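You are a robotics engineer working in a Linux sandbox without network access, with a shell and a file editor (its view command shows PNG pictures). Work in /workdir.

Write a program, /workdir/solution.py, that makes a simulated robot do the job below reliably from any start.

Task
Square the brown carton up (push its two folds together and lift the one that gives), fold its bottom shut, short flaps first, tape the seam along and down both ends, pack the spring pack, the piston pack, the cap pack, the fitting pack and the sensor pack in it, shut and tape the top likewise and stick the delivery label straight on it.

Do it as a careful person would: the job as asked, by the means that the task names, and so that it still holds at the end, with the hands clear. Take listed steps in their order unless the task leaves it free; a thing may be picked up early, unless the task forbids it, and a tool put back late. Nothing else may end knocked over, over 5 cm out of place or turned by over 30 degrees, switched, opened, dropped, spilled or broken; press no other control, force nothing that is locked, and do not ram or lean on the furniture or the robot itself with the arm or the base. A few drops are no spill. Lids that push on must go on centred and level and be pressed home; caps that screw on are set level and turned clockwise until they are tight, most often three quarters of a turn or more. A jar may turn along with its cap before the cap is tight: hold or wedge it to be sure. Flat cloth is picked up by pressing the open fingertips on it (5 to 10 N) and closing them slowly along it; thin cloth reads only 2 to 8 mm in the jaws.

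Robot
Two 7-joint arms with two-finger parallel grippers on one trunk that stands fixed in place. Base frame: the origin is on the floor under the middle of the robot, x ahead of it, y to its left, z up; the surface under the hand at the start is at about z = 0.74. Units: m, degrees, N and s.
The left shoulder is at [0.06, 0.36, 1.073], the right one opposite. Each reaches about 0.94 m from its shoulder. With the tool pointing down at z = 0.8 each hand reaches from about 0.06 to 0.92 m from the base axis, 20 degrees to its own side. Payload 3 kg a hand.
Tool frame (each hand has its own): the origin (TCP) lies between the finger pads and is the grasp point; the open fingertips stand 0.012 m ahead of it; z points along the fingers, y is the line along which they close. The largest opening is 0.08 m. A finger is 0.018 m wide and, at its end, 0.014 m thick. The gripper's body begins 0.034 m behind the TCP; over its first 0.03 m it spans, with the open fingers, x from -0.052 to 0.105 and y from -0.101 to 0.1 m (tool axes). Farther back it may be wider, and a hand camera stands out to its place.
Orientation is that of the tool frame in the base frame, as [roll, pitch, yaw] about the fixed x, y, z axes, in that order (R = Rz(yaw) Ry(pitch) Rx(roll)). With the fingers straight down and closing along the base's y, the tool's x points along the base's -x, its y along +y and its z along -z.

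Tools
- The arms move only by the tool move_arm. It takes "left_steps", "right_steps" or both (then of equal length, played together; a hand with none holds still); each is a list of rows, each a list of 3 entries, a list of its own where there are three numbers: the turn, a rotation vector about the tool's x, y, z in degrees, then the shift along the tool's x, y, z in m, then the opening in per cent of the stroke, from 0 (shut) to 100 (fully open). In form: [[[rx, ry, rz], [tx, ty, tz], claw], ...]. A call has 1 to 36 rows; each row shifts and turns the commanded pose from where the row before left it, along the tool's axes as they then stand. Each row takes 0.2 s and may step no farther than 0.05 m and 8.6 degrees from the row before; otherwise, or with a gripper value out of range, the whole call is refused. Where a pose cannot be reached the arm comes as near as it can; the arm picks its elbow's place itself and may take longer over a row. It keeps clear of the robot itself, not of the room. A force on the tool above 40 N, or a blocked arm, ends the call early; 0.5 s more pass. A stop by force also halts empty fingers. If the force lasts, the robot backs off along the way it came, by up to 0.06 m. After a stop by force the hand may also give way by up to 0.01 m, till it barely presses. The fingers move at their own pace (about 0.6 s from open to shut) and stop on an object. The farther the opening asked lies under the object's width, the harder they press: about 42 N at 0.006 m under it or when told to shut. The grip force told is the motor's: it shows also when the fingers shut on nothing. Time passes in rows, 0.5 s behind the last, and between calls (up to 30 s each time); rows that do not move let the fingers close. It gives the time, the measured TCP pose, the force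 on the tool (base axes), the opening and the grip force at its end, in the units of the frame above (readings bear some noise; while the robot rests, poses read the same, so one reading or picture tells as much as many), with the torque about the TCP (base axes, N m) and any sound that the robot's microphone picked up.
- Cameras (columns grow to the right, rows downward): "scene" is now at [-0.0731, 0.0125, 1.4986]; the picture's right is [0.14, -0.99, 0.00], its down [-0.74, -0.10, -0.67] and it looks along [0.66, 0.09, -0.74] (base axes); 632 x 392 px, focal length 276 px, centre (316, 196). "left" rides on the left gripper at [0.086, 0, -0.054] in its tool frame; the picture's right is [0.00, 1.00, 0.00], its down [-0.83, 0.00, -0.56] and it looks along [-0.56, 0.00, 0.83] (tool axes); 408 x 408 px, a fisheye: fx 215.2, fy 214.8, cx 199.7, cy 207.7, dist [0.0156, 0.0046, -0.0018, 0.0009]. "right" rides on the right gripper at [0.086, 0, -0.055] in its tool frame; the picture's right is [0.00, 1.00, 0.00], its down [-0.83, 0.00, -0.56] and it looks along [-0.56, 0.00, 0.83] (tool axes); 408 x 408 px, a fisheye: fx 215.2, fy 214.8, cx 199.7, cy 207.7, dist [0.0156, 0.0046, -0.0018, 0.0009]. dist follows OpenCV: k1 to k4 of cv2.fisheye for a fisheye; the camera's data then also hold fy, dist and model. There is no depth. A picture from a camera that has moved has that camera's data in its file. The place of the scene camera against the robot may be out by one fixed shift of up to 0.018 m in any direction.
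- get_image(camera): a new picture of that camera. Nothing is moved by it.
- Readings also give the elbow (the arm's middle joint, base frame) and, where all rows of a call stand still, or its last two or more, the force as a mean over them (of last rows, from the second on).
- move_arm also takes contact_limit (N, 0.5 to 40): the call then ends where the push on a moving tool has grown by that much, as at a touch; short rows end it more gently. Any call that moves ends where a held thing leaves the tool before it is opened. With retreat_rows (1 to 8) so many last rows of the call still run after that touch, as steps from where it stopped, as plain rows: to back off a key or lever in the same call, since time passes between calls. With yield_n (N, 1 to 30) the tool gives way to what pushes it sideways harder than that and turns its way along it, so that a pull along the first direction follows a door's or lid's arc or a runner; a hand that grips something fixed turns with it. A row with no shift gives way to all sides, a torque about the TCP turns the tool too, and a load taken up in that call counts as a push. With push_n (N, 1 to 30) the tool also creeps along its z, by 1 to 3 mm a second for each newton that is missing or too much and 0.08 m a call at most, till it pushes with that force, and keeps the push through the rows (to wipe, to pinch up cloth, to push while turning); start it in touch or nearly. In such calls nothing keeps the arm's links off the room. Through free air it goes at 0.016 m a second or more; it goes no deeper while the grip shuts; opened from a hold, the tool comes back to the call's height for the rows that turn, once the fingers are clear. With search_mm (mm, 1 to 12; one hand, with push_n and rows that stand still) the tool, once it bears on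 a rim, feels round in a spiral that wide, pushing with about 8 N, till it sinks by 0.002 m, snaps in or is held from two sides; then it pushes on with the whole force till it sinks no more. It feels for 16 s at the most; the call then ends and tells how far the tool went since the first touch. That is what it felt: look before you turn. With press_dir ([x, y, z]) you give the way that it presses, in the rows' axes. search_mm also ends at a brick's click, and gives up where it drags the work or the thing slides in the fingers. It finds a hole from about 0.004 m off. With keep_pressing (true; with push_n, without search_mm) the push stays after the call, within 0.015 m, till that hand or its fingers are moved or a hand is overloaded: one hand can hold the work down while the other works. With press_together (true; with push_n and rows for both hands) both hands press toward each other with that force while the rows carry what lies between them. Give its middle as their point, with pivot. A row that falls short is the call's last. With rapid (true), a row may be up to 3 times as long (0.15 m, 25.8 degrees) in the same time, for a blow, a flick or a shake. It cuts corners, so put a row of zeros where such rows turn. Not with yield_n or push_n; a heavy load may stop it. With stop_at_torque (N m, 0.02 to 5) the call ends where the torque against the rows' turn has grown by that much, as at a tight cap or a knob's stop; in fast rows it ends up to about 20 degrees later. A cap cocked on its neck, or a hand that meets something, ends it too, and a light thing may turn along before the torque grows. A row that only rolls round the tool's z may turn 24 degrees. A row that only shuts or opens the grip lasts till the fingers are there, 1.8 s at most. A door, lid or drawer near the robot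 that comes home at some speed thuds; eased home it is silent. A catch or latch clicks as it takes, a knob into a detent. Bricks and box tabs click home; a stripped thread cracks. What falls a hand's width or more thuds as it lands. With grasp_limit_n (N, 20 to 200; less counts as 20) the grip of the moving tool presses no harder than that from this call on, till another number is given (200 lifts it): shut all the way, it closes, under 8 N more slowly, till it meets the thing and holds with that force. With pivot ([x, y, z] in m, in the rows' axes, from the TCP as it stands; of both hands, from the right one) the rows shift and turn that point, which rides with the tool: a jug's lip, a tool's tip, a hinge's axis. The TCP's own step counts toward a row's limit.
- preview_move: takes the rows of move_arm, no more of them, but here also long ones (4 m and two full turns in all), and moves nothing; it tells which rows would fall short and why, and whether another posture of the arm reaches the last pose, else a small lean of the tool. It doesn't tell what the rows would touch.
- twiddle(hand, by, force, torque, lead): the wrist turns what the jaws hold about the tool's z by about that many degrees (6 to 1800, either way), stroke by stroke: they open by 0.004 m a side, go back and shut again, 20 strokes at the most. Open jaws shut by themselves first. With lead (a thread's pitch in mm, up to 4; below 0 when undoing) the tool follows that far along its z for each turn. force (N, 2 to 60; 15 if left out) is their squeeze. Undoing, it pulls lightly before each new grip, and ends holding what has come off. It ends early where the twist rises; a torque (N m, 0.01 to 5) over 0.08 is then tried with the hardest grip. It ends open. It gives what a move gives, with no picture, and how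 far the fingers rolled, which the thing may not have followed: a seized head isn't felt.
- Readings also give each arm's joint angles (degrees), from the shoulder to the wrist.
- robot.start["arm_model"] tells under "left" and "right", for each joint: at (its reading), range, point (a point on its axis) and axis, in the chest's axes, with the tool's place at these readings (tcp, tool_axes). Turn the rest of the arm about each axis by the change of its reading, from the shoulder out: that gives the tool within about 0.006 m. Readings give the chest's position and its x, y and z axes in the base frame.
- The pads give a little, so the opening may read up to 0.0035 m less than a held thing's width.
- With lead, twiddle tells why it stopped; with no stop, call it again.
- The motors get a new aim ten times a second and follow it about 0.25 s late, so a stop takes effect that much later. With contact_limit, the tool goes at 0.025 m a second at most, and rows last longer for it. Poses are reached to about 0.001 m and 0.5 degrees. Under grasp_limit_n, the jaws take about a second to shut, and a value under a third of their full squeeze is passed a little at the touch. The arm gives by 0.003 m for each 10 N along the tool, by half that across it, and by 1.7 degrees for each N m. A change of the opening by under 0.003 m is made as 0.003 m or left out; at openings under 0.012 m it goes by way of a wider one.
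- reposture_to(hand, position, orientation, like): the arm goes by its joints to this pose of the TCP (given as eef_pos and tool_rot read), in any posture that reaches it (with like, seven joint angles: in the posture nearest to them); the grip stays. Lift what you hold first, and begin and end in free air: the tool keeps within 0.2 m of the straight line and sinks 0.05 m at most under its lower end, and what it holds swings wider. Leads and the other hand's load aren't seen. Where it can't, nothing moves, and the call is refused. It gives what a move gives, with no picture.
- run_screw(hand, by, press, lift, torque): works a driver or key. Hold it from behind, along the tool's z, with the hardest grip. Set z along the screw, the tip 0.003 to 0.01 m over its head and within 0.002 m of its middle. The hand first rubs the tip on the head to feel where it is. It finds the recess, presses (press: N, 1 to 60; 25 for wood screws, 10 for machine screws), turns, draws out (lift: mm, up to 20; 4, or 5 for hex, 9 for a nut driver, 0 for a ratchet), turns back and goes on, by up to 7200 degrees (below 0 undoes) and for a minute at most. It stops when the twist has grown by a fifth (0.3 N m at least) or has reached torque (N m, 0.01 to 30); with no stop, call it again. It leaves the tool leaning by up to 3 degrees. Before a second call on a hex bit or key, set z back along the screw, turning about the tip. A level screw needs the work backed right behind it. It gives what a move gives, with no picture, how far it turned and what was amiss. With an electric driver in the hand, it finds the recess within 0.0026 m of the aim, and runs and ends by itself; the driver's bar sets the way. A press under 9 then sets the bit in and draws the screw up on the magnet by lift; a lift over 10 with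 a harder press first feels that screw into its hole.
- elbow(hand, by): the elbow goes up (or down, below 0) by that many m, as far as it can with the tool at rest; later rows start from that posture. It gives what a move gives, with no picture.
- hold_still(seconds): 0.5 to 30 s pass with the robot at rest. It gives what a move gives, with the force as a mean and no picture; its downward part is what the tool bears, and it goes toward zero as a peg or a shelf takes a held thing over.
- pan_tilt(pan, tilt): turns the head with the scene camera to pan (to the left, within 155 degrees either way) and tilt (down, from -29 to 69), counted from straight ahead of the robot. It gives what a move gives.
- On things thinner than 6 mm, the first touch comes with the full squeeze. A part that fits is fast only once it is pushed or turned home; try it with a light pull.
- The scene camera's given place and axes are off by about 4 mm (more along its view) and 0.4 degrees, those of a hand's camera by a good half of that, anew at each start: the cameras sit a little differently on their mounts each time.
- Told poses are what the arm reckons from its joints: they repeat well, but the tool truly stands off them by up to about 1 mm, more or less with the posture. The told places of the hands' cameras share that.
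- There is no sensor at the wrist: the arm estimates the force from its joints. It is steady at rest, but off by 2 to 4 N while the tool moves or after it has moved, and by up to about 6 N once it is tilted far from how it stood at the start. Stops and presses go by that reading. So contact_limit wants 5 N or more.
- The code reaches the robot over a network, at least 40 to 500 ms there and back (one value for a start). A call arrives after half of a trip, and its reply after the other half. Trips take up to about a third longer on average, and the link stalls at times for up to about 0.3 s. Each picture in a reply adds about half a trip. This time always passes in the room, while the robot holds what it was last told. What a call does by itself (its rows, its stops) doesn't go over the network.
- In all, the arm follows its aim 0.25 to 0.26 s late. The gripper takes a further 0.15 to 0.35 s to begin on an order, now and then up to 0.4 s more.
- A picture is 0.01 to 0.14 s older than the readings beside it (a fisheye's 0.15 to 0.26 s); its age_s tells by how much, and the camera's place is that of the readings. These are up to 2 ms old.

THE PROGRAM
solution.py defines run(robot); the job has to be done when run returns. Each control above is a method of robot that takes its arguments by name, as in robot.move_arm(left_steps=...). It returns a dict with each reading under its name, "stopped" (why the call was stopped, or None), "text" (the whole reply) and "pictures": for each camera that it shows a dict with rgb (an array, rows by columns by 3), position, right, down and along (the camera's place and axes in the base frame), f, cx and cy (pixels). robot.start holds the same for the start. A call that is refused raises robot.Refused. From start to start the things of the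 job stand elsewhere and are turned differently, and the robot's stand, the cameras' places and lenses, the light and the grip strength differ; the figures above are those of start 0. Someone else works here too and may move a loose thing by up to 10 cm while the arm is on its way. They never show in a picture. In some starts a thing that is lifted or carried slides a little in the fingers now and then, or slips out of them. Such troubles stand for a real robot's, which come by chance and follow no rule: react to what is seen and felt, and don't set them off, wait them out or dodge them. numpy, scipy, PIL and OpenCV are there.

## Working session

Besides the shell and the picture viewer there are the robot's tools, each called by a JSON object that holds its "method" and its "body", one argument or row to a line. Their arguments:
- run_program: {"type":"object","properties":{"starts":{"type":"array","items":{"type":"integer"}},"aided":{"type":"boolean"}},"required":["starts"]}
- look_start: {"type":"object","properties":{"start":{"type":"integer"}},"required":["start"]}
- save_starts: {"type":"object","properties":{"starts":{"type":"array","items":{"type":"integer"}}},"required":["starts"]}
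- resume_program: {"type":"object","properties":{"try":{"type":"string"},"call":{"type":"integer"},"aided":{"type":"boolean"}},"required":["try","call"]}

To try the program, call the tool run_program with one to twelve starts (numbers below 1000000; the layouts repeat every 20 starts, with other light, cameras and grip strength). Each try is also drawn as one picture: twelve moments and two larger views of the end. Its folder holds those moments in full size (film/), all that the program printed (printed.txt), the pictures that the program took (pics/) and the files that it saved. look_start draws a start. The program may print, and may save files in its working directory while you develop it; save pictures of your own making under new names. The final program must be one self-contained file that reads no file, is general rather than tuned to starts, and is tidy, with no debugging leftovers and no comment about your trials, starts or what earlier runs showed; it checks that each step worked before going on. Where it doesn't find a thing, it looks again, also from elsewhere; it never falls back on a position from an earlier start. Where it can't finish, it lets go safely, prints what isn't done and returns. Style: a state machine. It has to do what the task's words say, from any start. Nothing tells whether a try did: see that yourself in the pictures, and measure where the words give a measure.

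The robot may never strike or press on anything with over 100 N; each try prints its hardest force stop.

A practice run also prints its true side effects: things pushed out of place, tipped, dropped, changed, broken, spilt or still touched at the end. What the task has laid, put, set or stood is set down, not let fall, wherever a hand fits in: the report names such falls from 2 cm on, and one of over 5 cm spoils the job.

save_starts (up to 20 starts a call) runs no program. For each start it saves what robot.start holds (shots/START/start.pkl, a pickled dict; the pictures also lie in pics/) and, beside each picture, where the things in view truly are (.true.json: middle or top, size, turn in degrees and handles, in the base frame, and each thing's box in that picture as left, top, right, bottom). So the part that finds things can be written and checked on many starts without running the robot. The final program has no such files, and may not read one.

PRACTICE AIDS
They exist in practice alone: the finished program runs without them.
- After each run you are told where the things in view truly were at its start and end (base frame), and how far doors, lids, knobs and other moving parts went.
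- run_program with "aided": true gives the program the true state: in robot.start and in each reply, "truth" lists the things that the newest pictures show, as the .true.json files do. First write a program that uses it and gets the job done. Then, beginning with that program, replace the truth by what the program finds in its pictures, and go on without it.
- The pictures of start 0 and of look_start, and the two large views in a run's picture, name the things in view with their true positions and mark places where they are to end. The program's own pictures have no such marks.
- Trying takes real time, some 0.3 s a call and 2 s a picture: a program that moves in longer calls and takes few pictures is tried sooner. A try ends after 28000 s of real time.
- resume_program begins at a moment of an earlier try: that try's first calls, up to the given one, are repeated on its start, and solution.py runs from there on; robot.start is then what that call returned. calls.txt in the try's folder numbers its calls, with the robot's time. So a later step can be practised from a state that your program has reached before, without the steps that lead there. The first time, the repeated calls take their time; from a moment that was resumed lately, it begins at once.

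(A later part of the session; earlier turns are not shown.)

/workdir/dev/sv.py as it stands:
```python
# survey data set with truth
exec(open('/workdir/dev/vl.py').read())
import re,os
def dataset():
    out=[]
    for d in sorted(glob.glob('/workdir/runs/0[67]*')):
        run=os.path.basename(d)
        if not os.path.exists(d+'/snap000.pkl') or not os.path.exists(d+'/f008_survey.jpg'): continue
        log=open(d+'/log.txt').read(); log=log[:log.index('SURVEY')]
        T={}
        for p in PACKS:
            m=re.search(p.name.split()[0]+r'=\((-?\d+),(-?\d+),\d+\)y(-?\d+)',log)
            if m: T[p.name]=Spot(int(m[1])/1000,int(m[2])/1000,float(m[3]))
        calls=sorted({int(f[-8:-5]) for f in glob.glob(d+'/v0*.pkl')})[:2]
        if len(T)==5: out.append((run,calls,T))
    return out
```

```bash
cd /workdir && cat src/50_job.py | sed -n 1,400p
```

```text
# ----------------------------------------------------------------- the job

STEPS = ("squaring the carton up", "folding its bottom shut", "taping its bottom", "packing",
         "folding its top shut", "taping its top", "sticking the label on")
SURVEY = (((0.57, 0.12, 1.1), (0.57, -0.28, 1.1)), ((0.72, 0.2, 1.05), (0.72, -0.45, 1.05)),
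          ((0.7, -0.05, 1.07), (0.5, -0.5, 1.05)), ((0.5, 0.28, 1.05), (0.62, -0.2, 1.1)))
HOVER = 0.13                            # from this high a hand takes a last look at its target
TRIES = {"clear": 20, "align": 14, "inspect": 14, "crease": 6, "pack": 20,      # entries allowed; others have four
         "tape": 6, "restore_gun": 16, "check_seam": 10}
FALLBACK = {"crack": "align", "square": "align", "stand": "align",              # where to go on after trouble
            "crease": "inspect", "shut": "inspect", "tape": "restore_gun", "label": "check_label"}


class Job:
    """The state machine: each state does one step and returns the state to follow."""

    def __init__(self, robot):
        self.arms, self.scene = Arms(robot), Scene()
        self.wall, self.skew = None, FLAT_SKEW  # the carton while it lies
        self.box = None                     # and once it stands
        self.packed = []                    # the packs as they lie in it
        self.carrying = ()                  # the hands that bear a load
        self.has_gun = self.rubbed = False
        self.done = 0                       # how many of the STEPS are done
        self.entries = collections.Counter()

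    def run(self, state):
        """Goes through the states; one that meets trouble lets go and begins anew."""
        while state:
            self.entries[state.__name__] += 1
            if self.entries[state.__name__] > TRIES.get(state.__name__, 4):
                break
            try:
                state = state()
            except (Trouble, self.arms.robot.Refused) as trouble:
                print(f"Trouble in state {state.__name__}: {trouble}")
                self.let_go()
                state = getattr(self, FALLBACK.get(state.__name__, state.__name__))
        self.let_go()
        print("Not done: " + ", ".join(STEPS[self.done:]) if STEPS[self.done:] else "The job is done.")

    def finished(self, steps):
        if steps > self.done:
            self.done = steps
            self.entries.clear()

    # -- getting about

    def travel(self, goals, load=0.0):
        """Takes hands to their goals; an arm whose joints wind up on the way is unwound and goes on."""
        arms = self.arms
        for tries_left in (2, 1, 0):
            try:
                return arms.move({hand: self.scene.route(hand, arms.aims[hand], goal, load) for hand, goal in goals.items()})
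            except Trouble:
                if not tries_left or not arms.short or arms.lost_hold:
                    raise
                for hand in arms.short:
                    arms.reposture(hand, arms.easy_posture[hand], 1.08)

    def go(self, hand, goal, load=0.0):
        self.travel({hand: goal}, load)

    def go_both(self, goal):
        """Takes both hands to the poses that a function gives for each side."""
        self.travel({hand: goal(SIDE[hand]) for hand in HANDS})

    def go_alone(self, hand, goal):
        """Takes one hand to a pose and the other one out of its way."""
        self.go_both(lambda side: goal if side == SIDE[hand] else aside_pose(side))

    def let_go(self):
        """Sets down whatever the hands bear, opens them and lifts them clear."""
        arms = self.arms
        for step in (self.return_gun, self.lower_load, self.release,
                     *(functools.partial(self.go, hand, aside_pose(SIDE[hand])) for hand in ("left", "right", "left"))):
            try:
                step()
            except (Trouble, arms.robot.Refused) as trouble:
                print(f"Trouble in letting go: {trouble}")

    def lower_load(self):
        hands, self.carrying = self.carrying, ()
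        if hands and not self.arms.lost_hold and all(self.arms.opening(hand) > 0.0015 for hand in hands):
            drop = min(self.arms.aims[hand].at[2] for hand in hands) - TABLE - 0.02
            self.arms.move({hand: [self.arms.aims[hand].shifted(-drop * Z)] for hand in hands}, contact_limit=7)

    def release(self):
        arms = self.arms
        for hand in HANDS:
            if arms.aims[hand].opening < arms.opening(hand) - 0.002:
                arms.jaws([hand], min(OPEN, arms.opening(hand) + 0.012))
        arms.move({hand: [arms.aims[hand].backed(0.03 * (arms.aims[hand].at[2] < 1.03))] for hand in HANDS}, step=0.015)

    # -- looking

    def look_round(self, places):
        self.travel({hand: Pose(vec(*at), DOWN, OPEN) for hand, at in zip(HANDS, places)})
        return self.arms.look(*HANDS)

    def see_carton(self, faces, guess, shapes, spread):
        """Looks at the carton from both sides and fits a model to it; if need be, from elsewhere too."""
        views = []
        for viewpoint in (guess, guess._replace(yaw=guess.yaw - 25), guess._replace(yaw=guess.yaw + 25)):
            self.go_both(lambda side: park_pose(viewpoint, side))
            for hand in HANDS:
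                self.arms.ease(hand)
            views += self.arms.look(*HANDS)
            for view, block in itertools.product(views[-2:], self.scene.clutter()):
                view.hide(block.faces(), 0)
            spot, values, quality = find_carton(views, faces, guess, shapes, spread)
            if quality > 0.65:
                self.scene.carton = spot, faces(spot, *values)
                return spot, values
        raise Trouble("the carton was not found")

    def expect_lying(self, wall, skew):
        self.wall, self.skew = wall, skew
        self.scene.carton = wall, lying_faces(wall, skew)

    def see_lying(self):
        shapes = [[skew] for skew in (self.skew, 6, 30, 52, 75)]
        self.wall, (skew,) = self.see_carton(lying_faces, self.wall, shapes, [15])
        self.skew = max(skew, FLAT_SKEW)

    def expect_box(self, **changes):
        self.box = self.box._replace(**changes)
        self.scene.carton = self.box.spot, self.box.faces()

    def see_box(self, **changes):
        self.expect_box(**changes)
        upright = self.box.upright
        shapes = [self.box[2:], (80, 0, 0, 0, 0), (90, -45, -45, 20, 20), (90, 40, 40, 86, 86), (90, 90, 90, 90, 90)]
        spot, angles = self.see_carton(lambda s, *a: Standing(s, upright, *a).faces(), self.box.spot, shapes,
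                                       (8, 14, 14, 14, 14))
        self.box = Standing(spot, upright, angles[0], *np.clip(angles[1:], -90, 90))

    def see_pack(self, hand, pack):
        """Looks at a pack from where the hand is; it has to be about where it was thought to be."""
        if not self.scene.find_packs(self.arms.look(hand), [pack.name]):
            self.scene.packs[pack.name] = pack.at(None)
            raise Trouble(f"the {pack.name} is not where it was")
        return self.scene.packs[pack.name]

    def find_lost_packs(self):
        """Looks round for the packs whose places are not known, and closely at what might be them."""
        scene, views = self.scene, []

        def lost():
            return [name for name, pack in scene.packs.items() if not pack.spot]
        for places in SURVEY:
            if not lost():
                return
            views += self.look_round(places)
            scene.find_packs(views, lost())
            for name in lost() * (len(views) > 2):
                for pose in scene.close_looks(views, scene.packs[name]):
                    self.go_alone("left", pose)
                    if scene.find_packs(self.arms.look("left"), [name]):
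                        break
        if lost():
            raise Trouble(f"the {lost()[0]} was not found")

    # -- handling packs

    def pick(self, pack, grasp):
        """Takes a pack with the left hand; None if it turns out to lie elsewhere."""
        self.go_alone("left", pack_grasp(pack, *grasp).shifted(HOVER * Z))
        seen = self.see_pack("left", pack)
        if seen.spot.distance(pack.spot) > 0.008 or abs(seen.spot.yaw - pack.spot.yaw) > 8 or seen.height != pack.height:
            return None
        pose = pack_grasp(seen, *grasp)
        self.scene.upset.add(pack.name)
        self.arms.lead("left", pose.shifted(0.03 * Z))
        if self.arms.lead("left", pose, contact_limit=10):
            raise Trouble(f"the fingers met something on their way to the {pack.name}")
        self.arms.grip(["left"], gripped_size(pack, grasp[0]) - 0.001, 0.005, 30)
        self.scene.packs[pack.name] = pack.at(None)
        self.carrying = ("left",)
        self.arms.lead("left", self.arms.aims["left"].shifted(0.02 * Z), step=0.01)
        return seen

    def restage(self, pack, grasp, moved):
        if not self.pick(pack, grasp):
            return
        pose = pack_grasp(moved, *grasp)
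        self.go("left", pose.opened(None).shifted(0.025 * Z), pack.height)
        self.arms.lead("left", pose.opened(None).shifted(-0.001 * Z), contact_limit=7)
        self.arms.jaws(["left"], pose.opening)
        self.carrying = ()
        self.scene.packs[pack.name] = moved
        self.scene.upset.discard(pack.name)
        self.arms.lead("left", pose.shifted(HOVER * Z))
        self.see_pack("left", moved)

    def drag(self, pack, hand, pose, shift):
        self.go_alone(hand, pose.shifted(HOVER * Z))
        error = self.see_pack(hand, pack).spot.point() - pack.spot.point()
        if np.linalg.norm(error) > 0.008:
            return
        pose = self.press(hand, pose.shifted(error))
        self.arms.lead(hand, pose.shifted(shift), step=0.01)
        self.scene.packs[pack.name] = pack.shifted(error + shift)
        self.arms.lead(hand, pose.shifted(shift + HOVER * Z))
        self.see_pack(hand, self.scene.packs[pack.name])

    def press(self, hand, pose):
        """Lowers the hand on what it should touch at the pose and presses on it lightly."""
        self.arms.lead(hand, pose.shifted(0.015 * Z))
        if not self.arms.lead(hand, pose.shifted(-0.007 * Z), contact_limit=6):
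            raise Trouble("the fingers found nothing to press on")
        pose = pose.at_height(self.arms.aims[hand].at[2] - 0.003)
        self.arms.lead(hand, pose)
        return pose

    def make_room(self, packs, zones):
        """Moves one of the packs out of the way; False if none can be moved."""
        scene = self.scene
        plans = itertools.chain(
            ((self.restage, pack, scene.staging(pack, zones, True)) for pack in packs),
            ((self.drag, pack, scene.drag(pack)) for pack in packs if not grasps(pack, scene.obstacles(pack.name), False)),
            ((self.restage, pack, scene.staging(pack, zones, False)) for pack in packs if intrudes(pack, zones)))
        for act, pack, plan in plans:
            if plan:
                act(pack, *plan)
                return True
        return False

    def free(self, pack):
        """Moves the pack that is to be packed next, or else its neighbours, so that the hand gets at it."""
        zones = self.scene.work_zones()[-1:]
        around = [Block(pack.spot, span(0.14), span(0.23), (0, 0.001))]
        neighbours = [other for other in self.scene.packs.values() if other != pack and intrudes(other, around)]
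        if not self.make_room([pack], zones) and not self.make_room(neighbours, around + zones):
            raise Trouble(f"the hand cannot get at the {pack.name}")

    # -- states: making room

    def survey(self):
        views = []
        for places in SURVEY:
            views += self.look_round(places)
            if len(views) > 2 and self.scene.survey(views):
                self.wall = wall_spot(self.scene.carton[0])
                return self.clear
        raise Trouble("not all things were found")

    def clear(self):
        """Moves the packs that lie where the carton is to be worked on, one each time."""
        self.find_lost_packs()
        scene, zones = self.scene, self.scene.work_zones()
        if self.make_room([pack for pack in scene.packs.values() if scene.in_the_way(pack, zones)], zones):
            return self.clear
        return self.align

    def align(self):
        """Looks how far the lying carton is open; if it is flat, slides it to where it has room."""
        self.see_lying()
        if self.skew > 60:
            return self.stand
        goal, flat = self.scene.opening, flat_spot(self.wall)
        leeway = self.entries["align"]
        if self.skew > 25 or flat.distance(goal) < 0.005 * leeway and abs(flat.yaw - goal.yaw) < 1.5 * leeway:
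            return self.square if self.skew > 7 else self.crack
        self.go_alone("right", flat_press(flat, 0.03))
        rise = self.press("right", flat_press(flat, 0)).at[2] - flat_press(flat, 0).at[2]
        self.arms.lead("right", *(flat_press(spot, rise) for spot in spots_between(flat, goal, 8)), step=0.01)
        self.expect_lying(wall_spot(goal), self.skew)
        return self.align

    # -- states: erecting the carton

    def crack(self):
        """Pushes the two folds together and lifts the one that gives."""
        wall, arms = self.wall, self.arms

        def hands(skew, depth, standoff=0.0):
            return lambda side: fold_stop(wall, 2, standoff) if side > 0 else fold_push(wall, skew, depth)
        self.go_both(lambda side: hands(2, -0.007, 0.006)(side).shifted(0.025 * Z))
        arms.lead_both(lambda side: [hands(2, -0.007, 0.006)(side)], step=0.01)
        for way in (((2, 0.015), (2, 0.026)), ((2.5, 0.026), (3, 0.026), (4, 0.026), (6, 0.026)),
                    ((10, 0.022), (20, 0.014), (30, 0.008), (45, 0.005), (30, 0), (15, 0), (10, -0.01))):
            arms.lead_both(lambda side: [hands(*stage)(side) for stage in way], step=0.006)
        arms.lead("left", fold_stop(wall, 2, 0.006))
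        self.expect_lying(wall, 12)
        return self.align

    def square(self):
        """Raises the fold and bends the carton over past square, so that it stays open."""
        wall, skew, arms = self.wall, self.skew, self.arms

        def hands(angle, standoff, push, gap):
            return lambda side: fold_stop(wall, angle, standoff) if side > 0 else fold_nest(wall, angle, push, gap)
        self.go_both(lambda side: hands(skew, 0.008, -0.015, 0.006)(side).shifted(0.025 * Z))
        arms.lead_both(lambda side: [hands(skew, 0.008, -0.015, 0.006)(side), hands(skew, 0, 0, 0.006)(side)], step=0.01)
        self.expect_lying(wall, 90)
        arms.lead_both(lambda side: [hands(angle, 0, 0.003, np.interp(angle, [76, 90], [0.006, -0.008]))(side)
                                     for angle in sweep(skew, 90, 2.5)])
        away = fold_stop(wall, 90, 0.008)
        arms.lead("left", away, away.at_height(1.05), aside_pose(1))

        def bent(angle):
            slid = wall.shifted(-wall.left * np.interp(angle, [120, 133], [0, 0.025]))
            return fold_nest(slid, angle, 0.003, np.interp(angle, [95, 120], [-0.008, -0.002]), np.interp(angle, [110, 133], [15, 9]))
        arms.lead("right", *map(bent, sweep(90, 133, 3)))
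        arms.lead("right", bent(133).shifted(0.1 * Z - 0.08 * wall.left), step=0.01)
        self.expect_lying(wall.shifted(-0.025 * wall.left), 73)
        return self.align

    def stand(self):
        """Lifts the open sleeve by a bottom flap and stands it up, bottom uppermost."""
        wall, skew, arms, goal = self.wall, self.skew, self.arms, self.scene.work
        grip = hoist_pose(wall, skew)
        self.go_alone("left", grip.backed(0.05))
        arms.lead("left", grip, step=0.02)
        arms.grip(["left"], CARD, 0.002, 60)
        self.carrying = ("left",)
        standing = hanging_pose(goal, skew)
        way = [Pose(grip.at + (standing.at - grip.at) * angle / 90, turn(wall.left, angle) @ grip.axes)
               .at_height(TABLE + 0.24 * sin(angle) + 0.16 * cos(angle) + 0.045) for angle in range(0, 91, 15)]
        arms.lead("left", *way, standing.shifted(0.045 * Z), standing.shifted(0.02 * Z), step=0.025)
        arms.lead("left", standing, step=0.005)
        arms.jaws(["left"], 0.04)
        self.carrying = ()
        self.box = Standing(goal, False, skew)
        return self.splay

    def splay(self):
        """Holds the carton square by its long flaps and bends these out of the short ones' way."""
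        self.see_box()
        box, arms, goal = self.box, self.arms, self.scene.work

        def pinch(side, angle, spot=goal, skew=90.0, lift=0.0):
            return pinch_pose(spot, box.upright, side, angle, skew, lift)

        def bend(first, last):
            arms.lead_both(lambda side: [pinch(side, angle, lift=np.interp(-angle, [42, 80], [0, 0.08]) * box.upright)
                                         for angle in sweep(first, last, 5)])
        first = {1: min(box.left, 0), -1: min(box.right, 0)}
        self.go_both(lambda side: pinch(side, first[side], box.spot, box.skew).opened(0.05).backed(0.045))
        if arms.lead_both(lambda side: [pinch(side, first[side], box.spot, box.skew)], contact_limit=12):
            raise Trouble("the fingers met the edge of a long flap")
        arms.grip(HANDS, CARD, 0.002, 60)
        self.carrying = HANDS
        arms.lead_both(lambda side: [pinch(side, first[side], spot, box.skew + (90 - box.skew) * k / 4)
                                     for k, spot in enumerate(spots_between(box.spot, goal, 4), 1)], step=0.01)
        if not box.upright or not box.is_splayed():
            bend(max(first.values()), -90)
            if not box.upright:
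                arms.wait(8)
            bend(-90, -42)
            first = {1: -42, -1: -42}
        arms.jaws(HANDS, 0.03)
        self.carrying = ()
        arms.lead_both(lambda side: [pinch(side, first[side]).backed(0.06)])
        self.expect_box(spot=goal, skew=90, left=first[1], right=first[-1])
        return self.inspect

    def inspect(self):
        """Looks at the open carton and names what it needs next."""
        self.see_box()
        box, goal = self.box, self.scene.work
        if abs(box.skew - 90) > 6 or not box.is_splayed() or box.spot.distance(goal) > 0.025 or abs(box.spot.yaw - goal.yaw) > 6:
            return self.splay
        self.finished(1)
        if box.upright and self.scene.packs:
            return self.pack
        return self.crease if min(box.near, box.far) < 30 else self.shut

    # -- states: shutting and taping

    def crease(self):
        """Presses on a short flap's edge, which keeps the carton from sliding, and draws it inward."""
        box, upright = self.box.spot, self.box.upright
        end, first = (1, self.box.far) if self.box.far < 30 else (-1, self.box.near)
        first *= first > 10
        edge = short_flap_pose(box, upright, end, first)
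        self.go_alone("right", edge.shifted(0.02 * Z))
        depth = self.press("right", edge).at[2] - edge.at[2] - 0.001
        way = [short_flap_pose(box, upright, end, angle, depth + np.interp(angle, [10, 40], [0, 0.003]))
               for angle in (first, *sweep(first, 92, 5))]
        if self.arms.lead("right", *way, contact_limit=25):
            raise Trouble("the fingers slipped off the short flap")
        way = [short_flap_pose(box, upright, end, angle, 0.002) for angle in sweep(92, 44, 8)]
        self.arms.lead("right", *way, way[-1].shifted(0.03 * Z), step=0.02)
        self.expect_box(**{"far" if end > 0 else "near": 44})
        return self.inspect

    def shut(self):
        """Holds the short flaps down and folds the long ones over them."""
        box, upright, arms = self.box.spot, self.box.upright, self.arms

        def long_flap(side, angles, standoff=0.0):
            return [long_flap_pose(box, upright, side, angle, standoff) for angle in angles]
        under = {side: long_flap(side, [angle], 0.018)[0] for side, angle in ((1, self.box.left), (-1, self.box.right))}
        self.go_both(lambda side: under[1].shifted(0.05 * box.left) if side > 0 else short_flaps_hold(box, upright, 0.11))
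        arms.move({"left": [under[1]], "right": [short_flaps_hold(box, upright, 0.06)]})
        arms.lead("right", short_flaps_hold(box, upright, 0.001), step=0.006)
        arms.bear_down("right", 0.011, 0.0055)
        arms.lead("left", *long_flap(1, sweep(self.box.left, 69, 6)), step=0.012)
```

```bash
cd /workdir && cat src/50_job.py | sed -n 401,762p
```

```text
        arms.lead("right", short_flaps_hold(box, upright, 0.006).backed(0.01), short_flaps_hold(box, upright, 0.002).backed(0.09),
                  step=0.02)
        arms.lead("left", *long_flap(1, sweep(69, 90, 7)), step=0.012)
        if arms.force("left")[2] < 4:
            raise Trouble("the left flap got away")
        outside = under[-1].shifted(-0.05 * box.left)
        arms.lead("right", outside.at_height(arms.aims["right"].at[2] + 0.03), outside, under[-1])
        arms.lead("right", *long_flap(-1, sweep(self.box.right, 90, 7)), step=0.012)
        arms.wait(2)
        arms.lead_both(lambda side: long_flap(side, sweep(90, 35, 10)) + long_flap(side, [30], 0.02), step=0.02)
        self.see_box(left=40, right=40, near=86, far=86)
        if min(self.box.left, self.box.right) < 20:
            raise Trouble("a long flap did not stay folded")
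        self.finished(5 if upright else 2)
        return self.tape

    def slide_box(self, goal):
        """Slides and turns the box between both hands."""
        for _ in range(3):
            now, upright = self.box.spot, self.box.upright
            if now.distance(goal) < 0.012 and abs(now.yaw - goal.yaw) < 4:
                return
            self.arms.swing_out()
            self.go_both(lambda side: hug_pose(now, upright, side, 0.012))
            self.arms.lead_both(lambda side: [hug_pose(spot, upright, side, -0.003) for spot in [now, *spots_between(now, goal, 8)]]
                                + [hug_pose(goal, upright, side, 0.012)], step=0.01)
            self.see_box(spot=goal)
        raise Trouble("the box did not slide to its place")

    def see_gun(self):
        """Looks for the gun at its place and all round; returns its spot, its side and whether it is on edge."""
        home, views = self.scene.gun, []
        for offset in ((0, 0, 0.17), (-0.03, -0.03, 0.33), (0.12, 0.03, 0.3), (0.03, 0.25, 0.34)):
            self.go("right", gun_grasp(home).opened(0.05).shifted(vec(*offset)))
            views += self.arms.look("right")
            gun, *lie = find_gun(views, home)
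            if gun and not self.scene.gun_in_place(gun, *lie):
                self.go("right", within_reach("right", Pose(gun.point(-0.05, 0, 0.28), DOWN)))
                views += self.arms.look("right")
                gun, *lie = find_gun(views, gun)
            if gun:
                return gun, *lie
        raise Trouble("the tape gun was not found")

    def take_handle(self, pose, force):
        arms = self.arms
        self.go("right", pose.shifted(0.04 * Z))
        if arms.lead("right", pose, contact_limit=10):
            raise Trouble("the fingers met something on their way to the tape gun")
        arms.grip(["right"], 0.022, 0.003, force)

    def take_gun(self, gun):
        self.take_handle(gun_grasp(gun).opened(0.05), 200)
        self.has_gun = True
        self.arms.lead("right", skimming(gun_grasp(gun)), step=0.005)

    def skim(self, goal):
        """Takes the gun to a pose, keeping it close to the table."""
        start = self.arms.aims["right"]
        way = between("right", start, goal, steps_needed("right", start, goal, 0.02))
        self.arms.lead("right", *map(skimming, way))

    def beside_box(self):
        return roller_pose(self.box.spot, self.box.upright, 0.0, 0.04, 8).shifted(-0.2 * self.box.spot.left)

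    def return_gun(self):
        """Brings the gun, if the hand still holds it, back to its place."""
        arms, held, self.has_gun = self.arms, self.has_gun, False
        if held and arms.opening("right") > 0.012:
            if arms.aims["right"].at[2] > skimming(arms.aims["right"]).at[2] + 0.005:
                arms.lead("right", arms.aims["right"].at_height(self.beside_box().at[2] + 0.02), self.beside_box(),
                          skimming(self.beside_box()), step=0.03)
            pose = gun_grasp(self.scene.gun)
            self.skim(pose)
            arms.lead("right", pose.shifted(-0.002 * Z), contact_limit=9)
            arms.jaws(["right"], 0.05)
            arms.lead("right", pose.shifted(HOVER * Z))

    def relay_gun(self, gun, side, toward):
        """Lets the gun swing down from a light grip on its end, and lays it in its place, head first."""
        arms, home = self.arms, self.scene.gun
        self.take_handle(gun_end_grasp(gun, side, toward), 20)
        self.carrying = ("right",)
        arms.lead("right", arms.aims["right"].at_height(TABLE + 0.325), step=0.012)
        goal = gun_end_grasp(home, 1, toward * side).opened(None)
        hanging = Pose(goal.at + 0.165 * home.along, turn(home.left, -35) @ goal.axes)
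        self.go("right", hanging.at_height(TABLE + 0.325), 0.3)
        arms.lead("right", hanging.at_height(TABLE + 0.25), contact_limit=6)
        length = arms.aims["right"].at[2] - TABLE - 0.001
        arms.lead("right", *(hanging.shifted(-length * sin(angle) * home.along).at_height(TABLE + length * cos(angle) + 0.029 * sin(angle))
                             for angle in sweep(0, 34, 3)), goal.shifted(0.001 * Z), step=0.012)
        arms.jaws(["right"], 0.05)
        self.carrying = ()
        arms.lead("right", goal.shifted(HOVER * Z))

    def restore_gun(self):
        """Brings a gun that has slipped from the fingers back to its place, a step each time."""
        scene, arms = self.scene, self.arms
        gun, side, edgewise = self.see_gun()
        if scene.gun_in_place(gun, side, edgewise):
            return self.check_seam
        toward, margin = scene.gun_end(gun, side)
        if not edgewise and side > 0 and min(scene.gun_margins(gun_grasp(gun).opened(0.05))) > 0.01:
            self.take_gun(gun)
            self.return_gun()
        elif not edgewise and margin > 0.008:
            self.relay_gun(gun, side, toward)
        else:
            pose, shifts = scene.gun_tipping(gun, side) if edgewise else scene.gun_drag(gun, side)
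            self.go("right", pose.shifted(0.03 * Z))
            pose = self.press("right", pose)
            arms.lead("right", *map(pose.shifted, shifts), pose.shifted(shifts[-1] + 0.05 * Z), step=0.01)
        return self.restore_gun

    def roll(self, step, *stations, slack=0.0):
        """Leads the gun's roller through stations, given as (along the seam, over the flaps, lean)."""
        fine = [stations[0]] + [station for a, b in zip(stations, stations[1:])
                                for station in np.linspace(a, b, 2 + int(abs(a[2] - b[2]) / 8))[1:]]
        self.arms.lead("right", *(roller_pose(self.box.spot, self.box.upright, *station, slack) for station in fine), step=step)

    def tack(self):
        """Presses the tape's end on the far wall till it is heard to come off the roll."""
        for depth, lean in ((0.045, 15), (0.043, 10), (0.04, 20), (0.036, 15), (0.032, 5)):
            self.roll(0.02, (0.142, -depth, lean))
            self.roll(0.004, *[(0.123, -depth, lean)] * 3)
            if "rip" in self.arms.heard:
                return lean
        raise Trouble("the tape does not stick")

    def tape(self):
        """Runs the tape up the far end, along the seam and down the near end, and parts it there."""
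        self.slide_box(self.scene.taping)
        box, upright, arms = self.box.spot, self.box.upright, self.arms
        gun, *lie = self.see_gun()
        if not self.scene.gun_in_place(gun, *lie):
            return self.restore_gun
        arms.swing_out()
        self.go("left", seam_hold(box, upright, 0.075))
        arms.lead("left", *(seam_hold(box, upright, rise) for rise in (0.055, 0.04, 0.025, 0.012, -0.008)), step=0.007)
        self.take_gun(gun)
        self.skim(self.beside_box())
        arms.lead("right", self.beside_box(), step=0.03)
        self.roll(0.03, (0.1, 0.04, 8), (0.147, 0.03, 15), (0.145, -0.01, 15))
        lean = self.tack()
        self.roll(0.005, (0.123, -0.005, lean), (0.124, 0.021, lean), *[(0.116, 0.021, 8)] * 2)
        arms.resync("right")
        arms.bear_down("right", 0.026, 0.005)
        roll = functools.partial(self.roll, slack=arms.aims["right"].at[2] - roller_pose(box, upright, 0.116, 0.007, 8).at[2])
        roll(0.005, (0.05, 0.007, 8))
        arms.lead("left", seam_hold(box, upright, 0.012).shifted(0.02 * Z), edge_hold(box, upright, 0.03).shifted(0.04 * box.left),
                  edge_hold(box, upright, 0.01))
        arms.lead("left", edge_hold(box, upright, -0.01), step=0.005)
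        roll(0.008, (-0.1, 0.007, 20), (-0.123, 0.007, 20), (-0.144, 0.008, 40))
        roll(0.016, (-0.144, 0.008, 40), (-0.142, -0.012, 82))
        roll(0.004, (-0.13, -0.012, 82), (-0.13, -0.012, 82), (-0.13, -0.045, 82))
        roll(0.016, (-0.145, -0.042, 82), (-0.155, -0.055, 40))
        self.entries["strips"] += 1
        arms.lead("right", arms.aims["right"].shifted(-0.14 * box.left), step=0.02)
        arms.lead("left", edge_hold(box, upright, 0.04))
        self.return_gun()
        self.expect_box(left=90, right=90, near=90, far=90)
        return self.check_seam

    def check_seam(self):
        """Looks whether the tape holds the flaps shut and runs down both ends."""
        self.see_box()
        box, upright, views = self.box.spot, self.box.upright, []
        if min(self.box.left, self.box.right) < 70:
            return self.tape
        self.go("left", aside_pose(1))
        for pose in end_views(box, upright):
            self.go("right", within_reach("right", pose))
            views += self.arms.look("right")
        self.go("right", park_pose(box, -1))
        if min(tape_cover(views, box, upright)) < (0.92 if self.entries["strips"] < 3 else 0.7):
            return self.tape
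        self.finished(6 if upright else 3)
        return self.label if upright else self.turn_over

    def turn_over(self):
        """Tips the box onto its far end and on onto its taped bottom, held between both hands."""
        if self.entries["turn_over"] > 1:
            self.see_box()
        self.slide_box(self.scene.work)
        box, goal = self.box.spot, self.scene.work
        self.roll_box(box, goal, -180, (-0.045, 0.165), (0.05, 0.1685), 0.247)
        self.roll_box(goal, goal, -90, (-0.022, 0.1685), (0.045, 0.092), 0.205)
        self.arms.lead_both(lambda side: [squeeze_pose(goal.point(0.045, 0, 0.1), goal, side, 0, 0.03)])
        self.box = Standing(goal, True)
        return self.splay

    def roll_box(self, now, goal, roll, grip, landing, height):
        """A quarter turn; the grip and its landing are given as (along, height)."""
        arms = self.arms

        def hold(side, spot, place, angle, gap=-0.009):
            return squeeze_pose(spot.point(place[0], 0, place[1]), spot, side, angle, gap)
        if roll == -180:
            self.go_both(lambda side: hold(side, now, grip, roll, 0.03))
        arms.lead_both(lambda side: [hold(side, now, grip, roll, 0.012)], step=0.02)
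        arms.lead_both(lambda side: [hold(side, now, grip, roll)] * 3, step=0.007)
        if (arms.force("left") - arms.force("right")) @ now.left < 16:
            raise Trouble("the hands do not feel the box between them")
        self.carrying = HANDS
        angles = sweep(0, 90, 6)
        places = [(grip[0] + (landing[0] - grip[0]) * angle / 90, height) for angle in angles]
        arms.lead_both(lambda side: [hold(side, now, (grip[0], height), roll)]
                       + [hold(side, goal, place, roll + angle) for place, angle in zip(places, angles)]
                       + [hold(side, goal, (landing[0], landing[1] + 0.012), roll + 90)], step=0.02)
        arms.lead_both(lambda side: [hold(side, goal, landing, roll + 90), hold(side, goal, landing, roll + 90, 0.012)], step=0.004)
        self.carrying = ()

    # -- states: packing and labelling

    def pack(self):
        """Puts the next pack in the box."""
        scene, box = self.scene, self.box.spot
        if not scene.packs:
            self.finished(4)
            return self.inspect
        if self.packed and self.entries["repack"] < 3 and regrasp(box, self.packed):
            return self.repack
        pack = next(iter(scene.packs.values()))
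        floors = {2 * CARD, *(other.top for other in self.packed)}
        if not pack.spot and self.see_packed([way._replace(floor=floor) for way in pack.ways_to_lie() for floor in floors]):
            return self.pack
        self.find_lost_packs()
        pack = scene.packs[pack.name]
        ways = grasps(pack, scene.obstacles(pack.name), True)
        if not ways:
            self.free(pack)
            return self.pack
        stations = packing_way(box, pack, self.packed)
        if not stations:
            print(f"There is no room in the box for the {pack.name}.")
            return None
        if self.pick(pack, ways[0]):
            self.go("left", packing_pose(box, pack, *stations[0]).at_height(TABLE + HINGE[True] + pack.height), pack.height)
            self.stow(pack, stations)
        return self.pack

    def repack(self):
        """Takes up again a pack that has come down too soon, and brings it to its place."""
        arms, box = self.arms, self.box.spot
        pose = regrasp(box, self.packed)
        self.go_alone("left", pose.at_height(TABLE + 0.2))
        arms.lead("left", pose.shifted(0.03 * Z), step=0.02)
        pack = self.packed.pop()._replace(spot=None, floor=0.0)
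        self.scene.packs = {pack.name: pack, **self.scene.packs}
        if arms.lead("left", pose, contact_limit=10):
            raise Trouble(f"the fingers met something on their way to the {pack.name}")
        arms.grip(["left"], pack.width - 0.001, 0.005, 30)
        self.carrying = ("left",)
        arms.lead("left", arms.aims["left"].shifted(0.035 * Z), step=0.01)
        self.stow(pack, packing_way(box, pack, self.packed) or [(0.0, -0.012, 2 * CARD)])
        return self.pack

    def stow(self, pack, stations):
        """Leads the held pack along its way in the box, again and a little higher if it catches, and lets it go."""
        arms, box = self.arms, self.box.spot
        way = [packing_pose(box, pack, *station) for station in stations]
        arms.lead("left", way[0].shifted(0.03 * Z), step=0.015)
        for rise in (0.0, 0.007):
            arms.lead("left", *(pose.shifted(rise * Z) for pose in way), contact_limit=12)
            if deviation(arms.aims["left"], way[-1])[0] < 0.015:
                break
        if arms.aims["left"].at[2] > way[-1].at[2] + 0.03:
            raise Trouble(f"the {pack.name} does not go into the box")
        arms.jaws(["left"], pack.width + 0.009)
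        self.carrying = ()
        arms.lead("left", arms.aims["left"].shifted(0.025 * Z), way[0].at_height(TABLE + 0.2), step=0.02)
        lying = landed(box, pack, *stations[-1])
        if not self.see_packed([lying]):
            self.note_packed(lying)

    def see_packed(self, ways):
        """Looks into the box for a pack that lies in one of these ways, and for where the others are now."""
        box = self.box.spot
        self.go_alone("left", inspecting_pose(box))
        view = self.arms.look("left")[0]
        if len(self.packed) < len(PUSHES):
            self.packed = [find_packed(view, [other], box, []) or other for other in self.packed]
        pack = find_packed(view, ways, box, self.packed)
        if pack:
            under = [other.top for other in self.packed if other.block().clearance(pack.spot.point()[None]) < 0]
            self.note_packed(pack._replace(floor=max([min(pack.floor, 2 * CARD)] + under)))
        return bool(pack)

    def note_packed(self, pack):
        self.packed.append(pack)
        del self.scene.packs[pack.name]

    def take_label(self):
        """Slips a finger under the label's free end, shuts the jaws on it and peels it off."""
        scene, arms = self.scene, self.arms
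        views = []
        for azimuth in (180, 140, 220):
            self.go_alone("left", watching(scene.label.point(0, 0, FEEDER[2]), scene.label.yaw + azimuth, 10, 0.15))
            views += arms.look("left")
            label = find_label(views, scene.area, scene.label)
            if label:
                break
        else:
            raise Trouble("the label was not found")
        scene.label = label

        def jaw(forward, up, opening):
            return label_jaw(label, FEEDER[2], forward, up, 50, opening)
        self.go("left", jaw(-0.06, -0.01, 0.04))
        arms.lead("left", jaw(-0.0265, -0.012, 0.04), jaw(-0.0265, 0.003, 0.04), jaw(-0.01, 0.012, 0.04), step=0.005)
        arms.lead("left", *(jaw(-0.01, 0.012, opening) for opening in (0.032, 0.024, 0.016, 0.008, 0, 0, 0, 0)), grasp_limit_n=20)
        arms.lead("left", jaw(-0.02, 0.025, 0), jaw(-0.045, 0.05, 0), jaw(-0.075, 0.08, 0), jaw(-0.115, 0.12, 0), step=0.008)

    def label(self):
        """Lays the label on one half of the top and rubs it down."""
        self.slide_box(self.scene.work)
        arms, height = self.arms, HINGE[True] + CARD
        goal = label_spot(self.box.spot)
        self.take_label()
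        arms.ease("left")

        def jaw(forward, up, opening=0.0):
            return label_jaw(goal, height, forward, up, 55, opening)
        self.go("left", jaw(0.024, 0.095), 0.09)
        arms.lead("left", jaw(0.024, 0.076), jaw(-0.003, 0.033), jaw(-0.009, 0.0127), step=0.006)
        arms.swing_out()
        self.go("right", label_press(goal, height + 0.012, 0.043, 45).backed(0.04))
        arms.lead("right", *(label_press(goal, height + rise, 0.043, 45) for rise in (0.012, -0.003)), step=0.008)
        arms.lead("left", *(jaw(-0.009, 0.0127, opening) for opening in (0.01, 0.02, 0.03, 0.03, 0.03)))
        arms.lead("left", jaw(-0.03, 0.0127, 0.03), jaw(-0.06, 0.03, 0.03), step=0.006)
        arms.lead("left", jaw(-0.06, 0.04, 0.03).shifted(0.16 * goal.left))
        self.go("left", aside_pose(1))
        arms.lead("right", label_press(goal, height + 0.02, 0.043, 45))
        self.rub(goal)
        return self.check_label

    def rub(self, label):
        """Presses each of the label's panels down."""
        for along in (LABEL_PANEL, 0.0, -LABEL_PANEL):
            self.arms.lead("right", *(label_press(label, HINGE[True] + CARD + rise, along, 10)
                                      for rise in (0.02, 0.005, 0.002, 0, -0.002, -0.0035, -0.0035, -0.0035, 0.02)), step=0.008)
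        self.rubbed = True

    def check_label(self):
        """Looks whether the label lies on the box, and straight."""
        self.see_box()
        goal = label_spot(self.box.spot)
        stuck = find_label_on(self.arms.look("right"), goal, HINGE[True] + CARD)
        if not stuck:
            return self.label
        if not self.rubbed:
            self.go_alone("right", label_press(stuck, HINGE[True] + 0.04, LABEL_PANEL, 10))
            self.rub(stuck)
            return self.check_label
        if abs(stuck.yaw - goal.yaw) < 8:
            self.finished(7)
        return None


def run(robot):
    job = Job(robot)
    job.run(job.survey)
```

```bash
cd /workdir && (timeout 280 python3 /tmp/t10.py 0 > /tmp/t10_0.txt 2>&1 & timeout 280 python3 /tmp/t10.py 1 > /tmp/t10_1.txt 2>&1; wait); cat /tmp/t10.py; tail -30 /tmp/t10_0.txt; tail -30 /tmp/t10_1.txt; cat /tmp/t2.py
```

```text
exec(open('dev/sv.py').read())
for run,calls,T in dataset()[int(sys.argv[1])::2]:
    views=load(run,*calls); s=Scene(); t=time.time(); ok=s.survey(views)
    out=[]
    for p in s.packs.values():
        if not p.spot: out.append(p.name[:3]+' MISSING '+str([np.round(q.at,2) for q in s.close_looks(views,p)]))
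        else:
            e=1000*p.spot.distance(T[p.name]); y=abs(wrap(p.spot.yaw-T[p.name].yaw,180))
            if e>6 or y>3: out.append('%s %.0fmm %.0fdeg'%(p.name[:3],e,y))
    print(run,ok,sp(s.opening),sp(s.work),sp(s.taping),out,'%.0fs'%(time.time()-t),flush=True)
068_start21 True (630,-260)y0.0 (640,-120)y0.0 (640,-200)y17.0 [] 23s
068_start27 True (560,-175)y8.0 (550,-200)y0.0 (540,-200)y27.0 [] 23s
069_start21 True (630,-265)y0.0 (640,-120)y0.0 (640,-200)y17.0 [] 18s
069_start27 True (560,-175)y8.0 (550,-200)y0.0 (540,-200)y27.0 [] 17s
072_start43 True (630,-220)y0.0 (640,-120)y0.0 (640,-200)y17.0 ['sen 4mm 88deg'] 12s
072_start46 True (590,-315)y0.0 (600,-180)y0.0 (600,-200)y21.0 [] 15s
074_start40 True (560,-130)y0.0 (580,-180)y0.0 (600,-200)y21.0 [] 19s
074_start48 True (590,-265)y0.0 (590,-180)y0.0 (600,-200)y21.0 [] 20s
074_start54 True (560,-225)y8.0 (550,-240)y0.0 (600,-200)y21.0 [] 15s
074_start66 True (590,-315)y0.0 (590,-180)y0.0 (600,-200)y21.0 [] 12s
075_start44 True (590,-120)y0.0 (590,-180)y0.0 (600,-200)y21.0 [] 14s
075_start51 True (590,-295)y0.0 (580,-180)y0.0 (600,-200)y21.0 [] 16s
075_start55 True (590,-215)y0.0 (590,-180)y0.0 (600,-200)y21.0 [] 18s
075_start57 True (590,-160)y0.0 (580,-180)y0.0 (600,-200)y21.0 [] 17s
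075_start59 True (580,-260)y0.0 (580,-180)y0.0 (600,-200)y21.0 [] 17s
068_start24 True (590,-115)y0.0 (590,-180)y0.0 (600,-200)y21.0 [] 26s
068_start31 True (590,-295)y0.0 (580,-180)y0.0 (600,-200)y21.0 [] 19s
069_start24 True (590,-115)y0.0 (590,-180)y0.0 (600,-200)y21.0 [] 24s
069_start31 True (590,-295)y0.0 (580,-180)y0.0 (600,-200)y21.0 [] 18s
072_start45 True (560,-255)y-8.0 (560,-220)y0.0 (600,-200)y21.0 [] 25s
072_start52 True (560,-130)y8.0 (580,-180)y0.0 (570,-230)y24.0 ['pis 6mm 2deg', 'cap 8mm 0deg', 'sen 7mm 0deg'] 19s
074_start42 True (590,-210)y0.0 (580,-180)y0.0 (600,-200)y21.0 ['sen 6mm 4deg'] 17s
074_start49 True (590,-215)y0.0 (590,-180)y0.0 (600,-200)y21.0 [] 11s
074_start65 True (560,-250)y-8.0 (560,-220)y0.0 (600,-200)y21.0 [] 20s
074_start72 True (560,-135)y8.0 (580,-180)y0.0 (560,-220)y25.0 [] 16s
075_start50 True (560,-150)y-8.0 (580,-180)y0.0 (600,-200)y21.0 [] 11s
075_start53 True (590,-210)y0.0 (580,-180)y0.0 (600,-200)y21.0 [] 18s
075_start56 True (590,-265)y0.0 (590,-180)y0.0 (600,-200)y21.0 [] 25s
075_start58 True (590,-170)y0.0 (590,-180)y0.0 (600,-200)y21.0 [] 16s
exec(open('dev/vl.py').read())
rows=[]
for run,c,sn,name,spot in (('078_start67',286,283,'piston pack',None),('078_start81',77,67,'sensor pack',Spot(.751,-.041,91))):
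    d=snap(run,sn); sc=Scene(); vars(sc).update(d['scene'])
    p=sc.packs[name]; p=p.at(spot) if spot else p
    v=sc.masked(load(run,c),p)[0]; m=v.pack(p.colour,False)
    print(sp(p.spot),sc.table_margin(p.spot.point()[None]),fit([(v,m)],lambda *a:p.at(Spot(*a)).block().faces(),p.spot,(.018,.018,18)))
    rows.append(np.hstack([v.picture['rgb'],np.dstack([m*255,v.tinted(p.colour)*255,v.silhouette(p.block().faces())*255]),np.dstack([cv2.resize(sc.area.astype(np.uint8)[::-1,::-1],(408,408))*255]*3)]))
cv2.imwrite('/tmp/m.jpg',np.vstack(rows).astype(np.uint8)[...,::-1])
```

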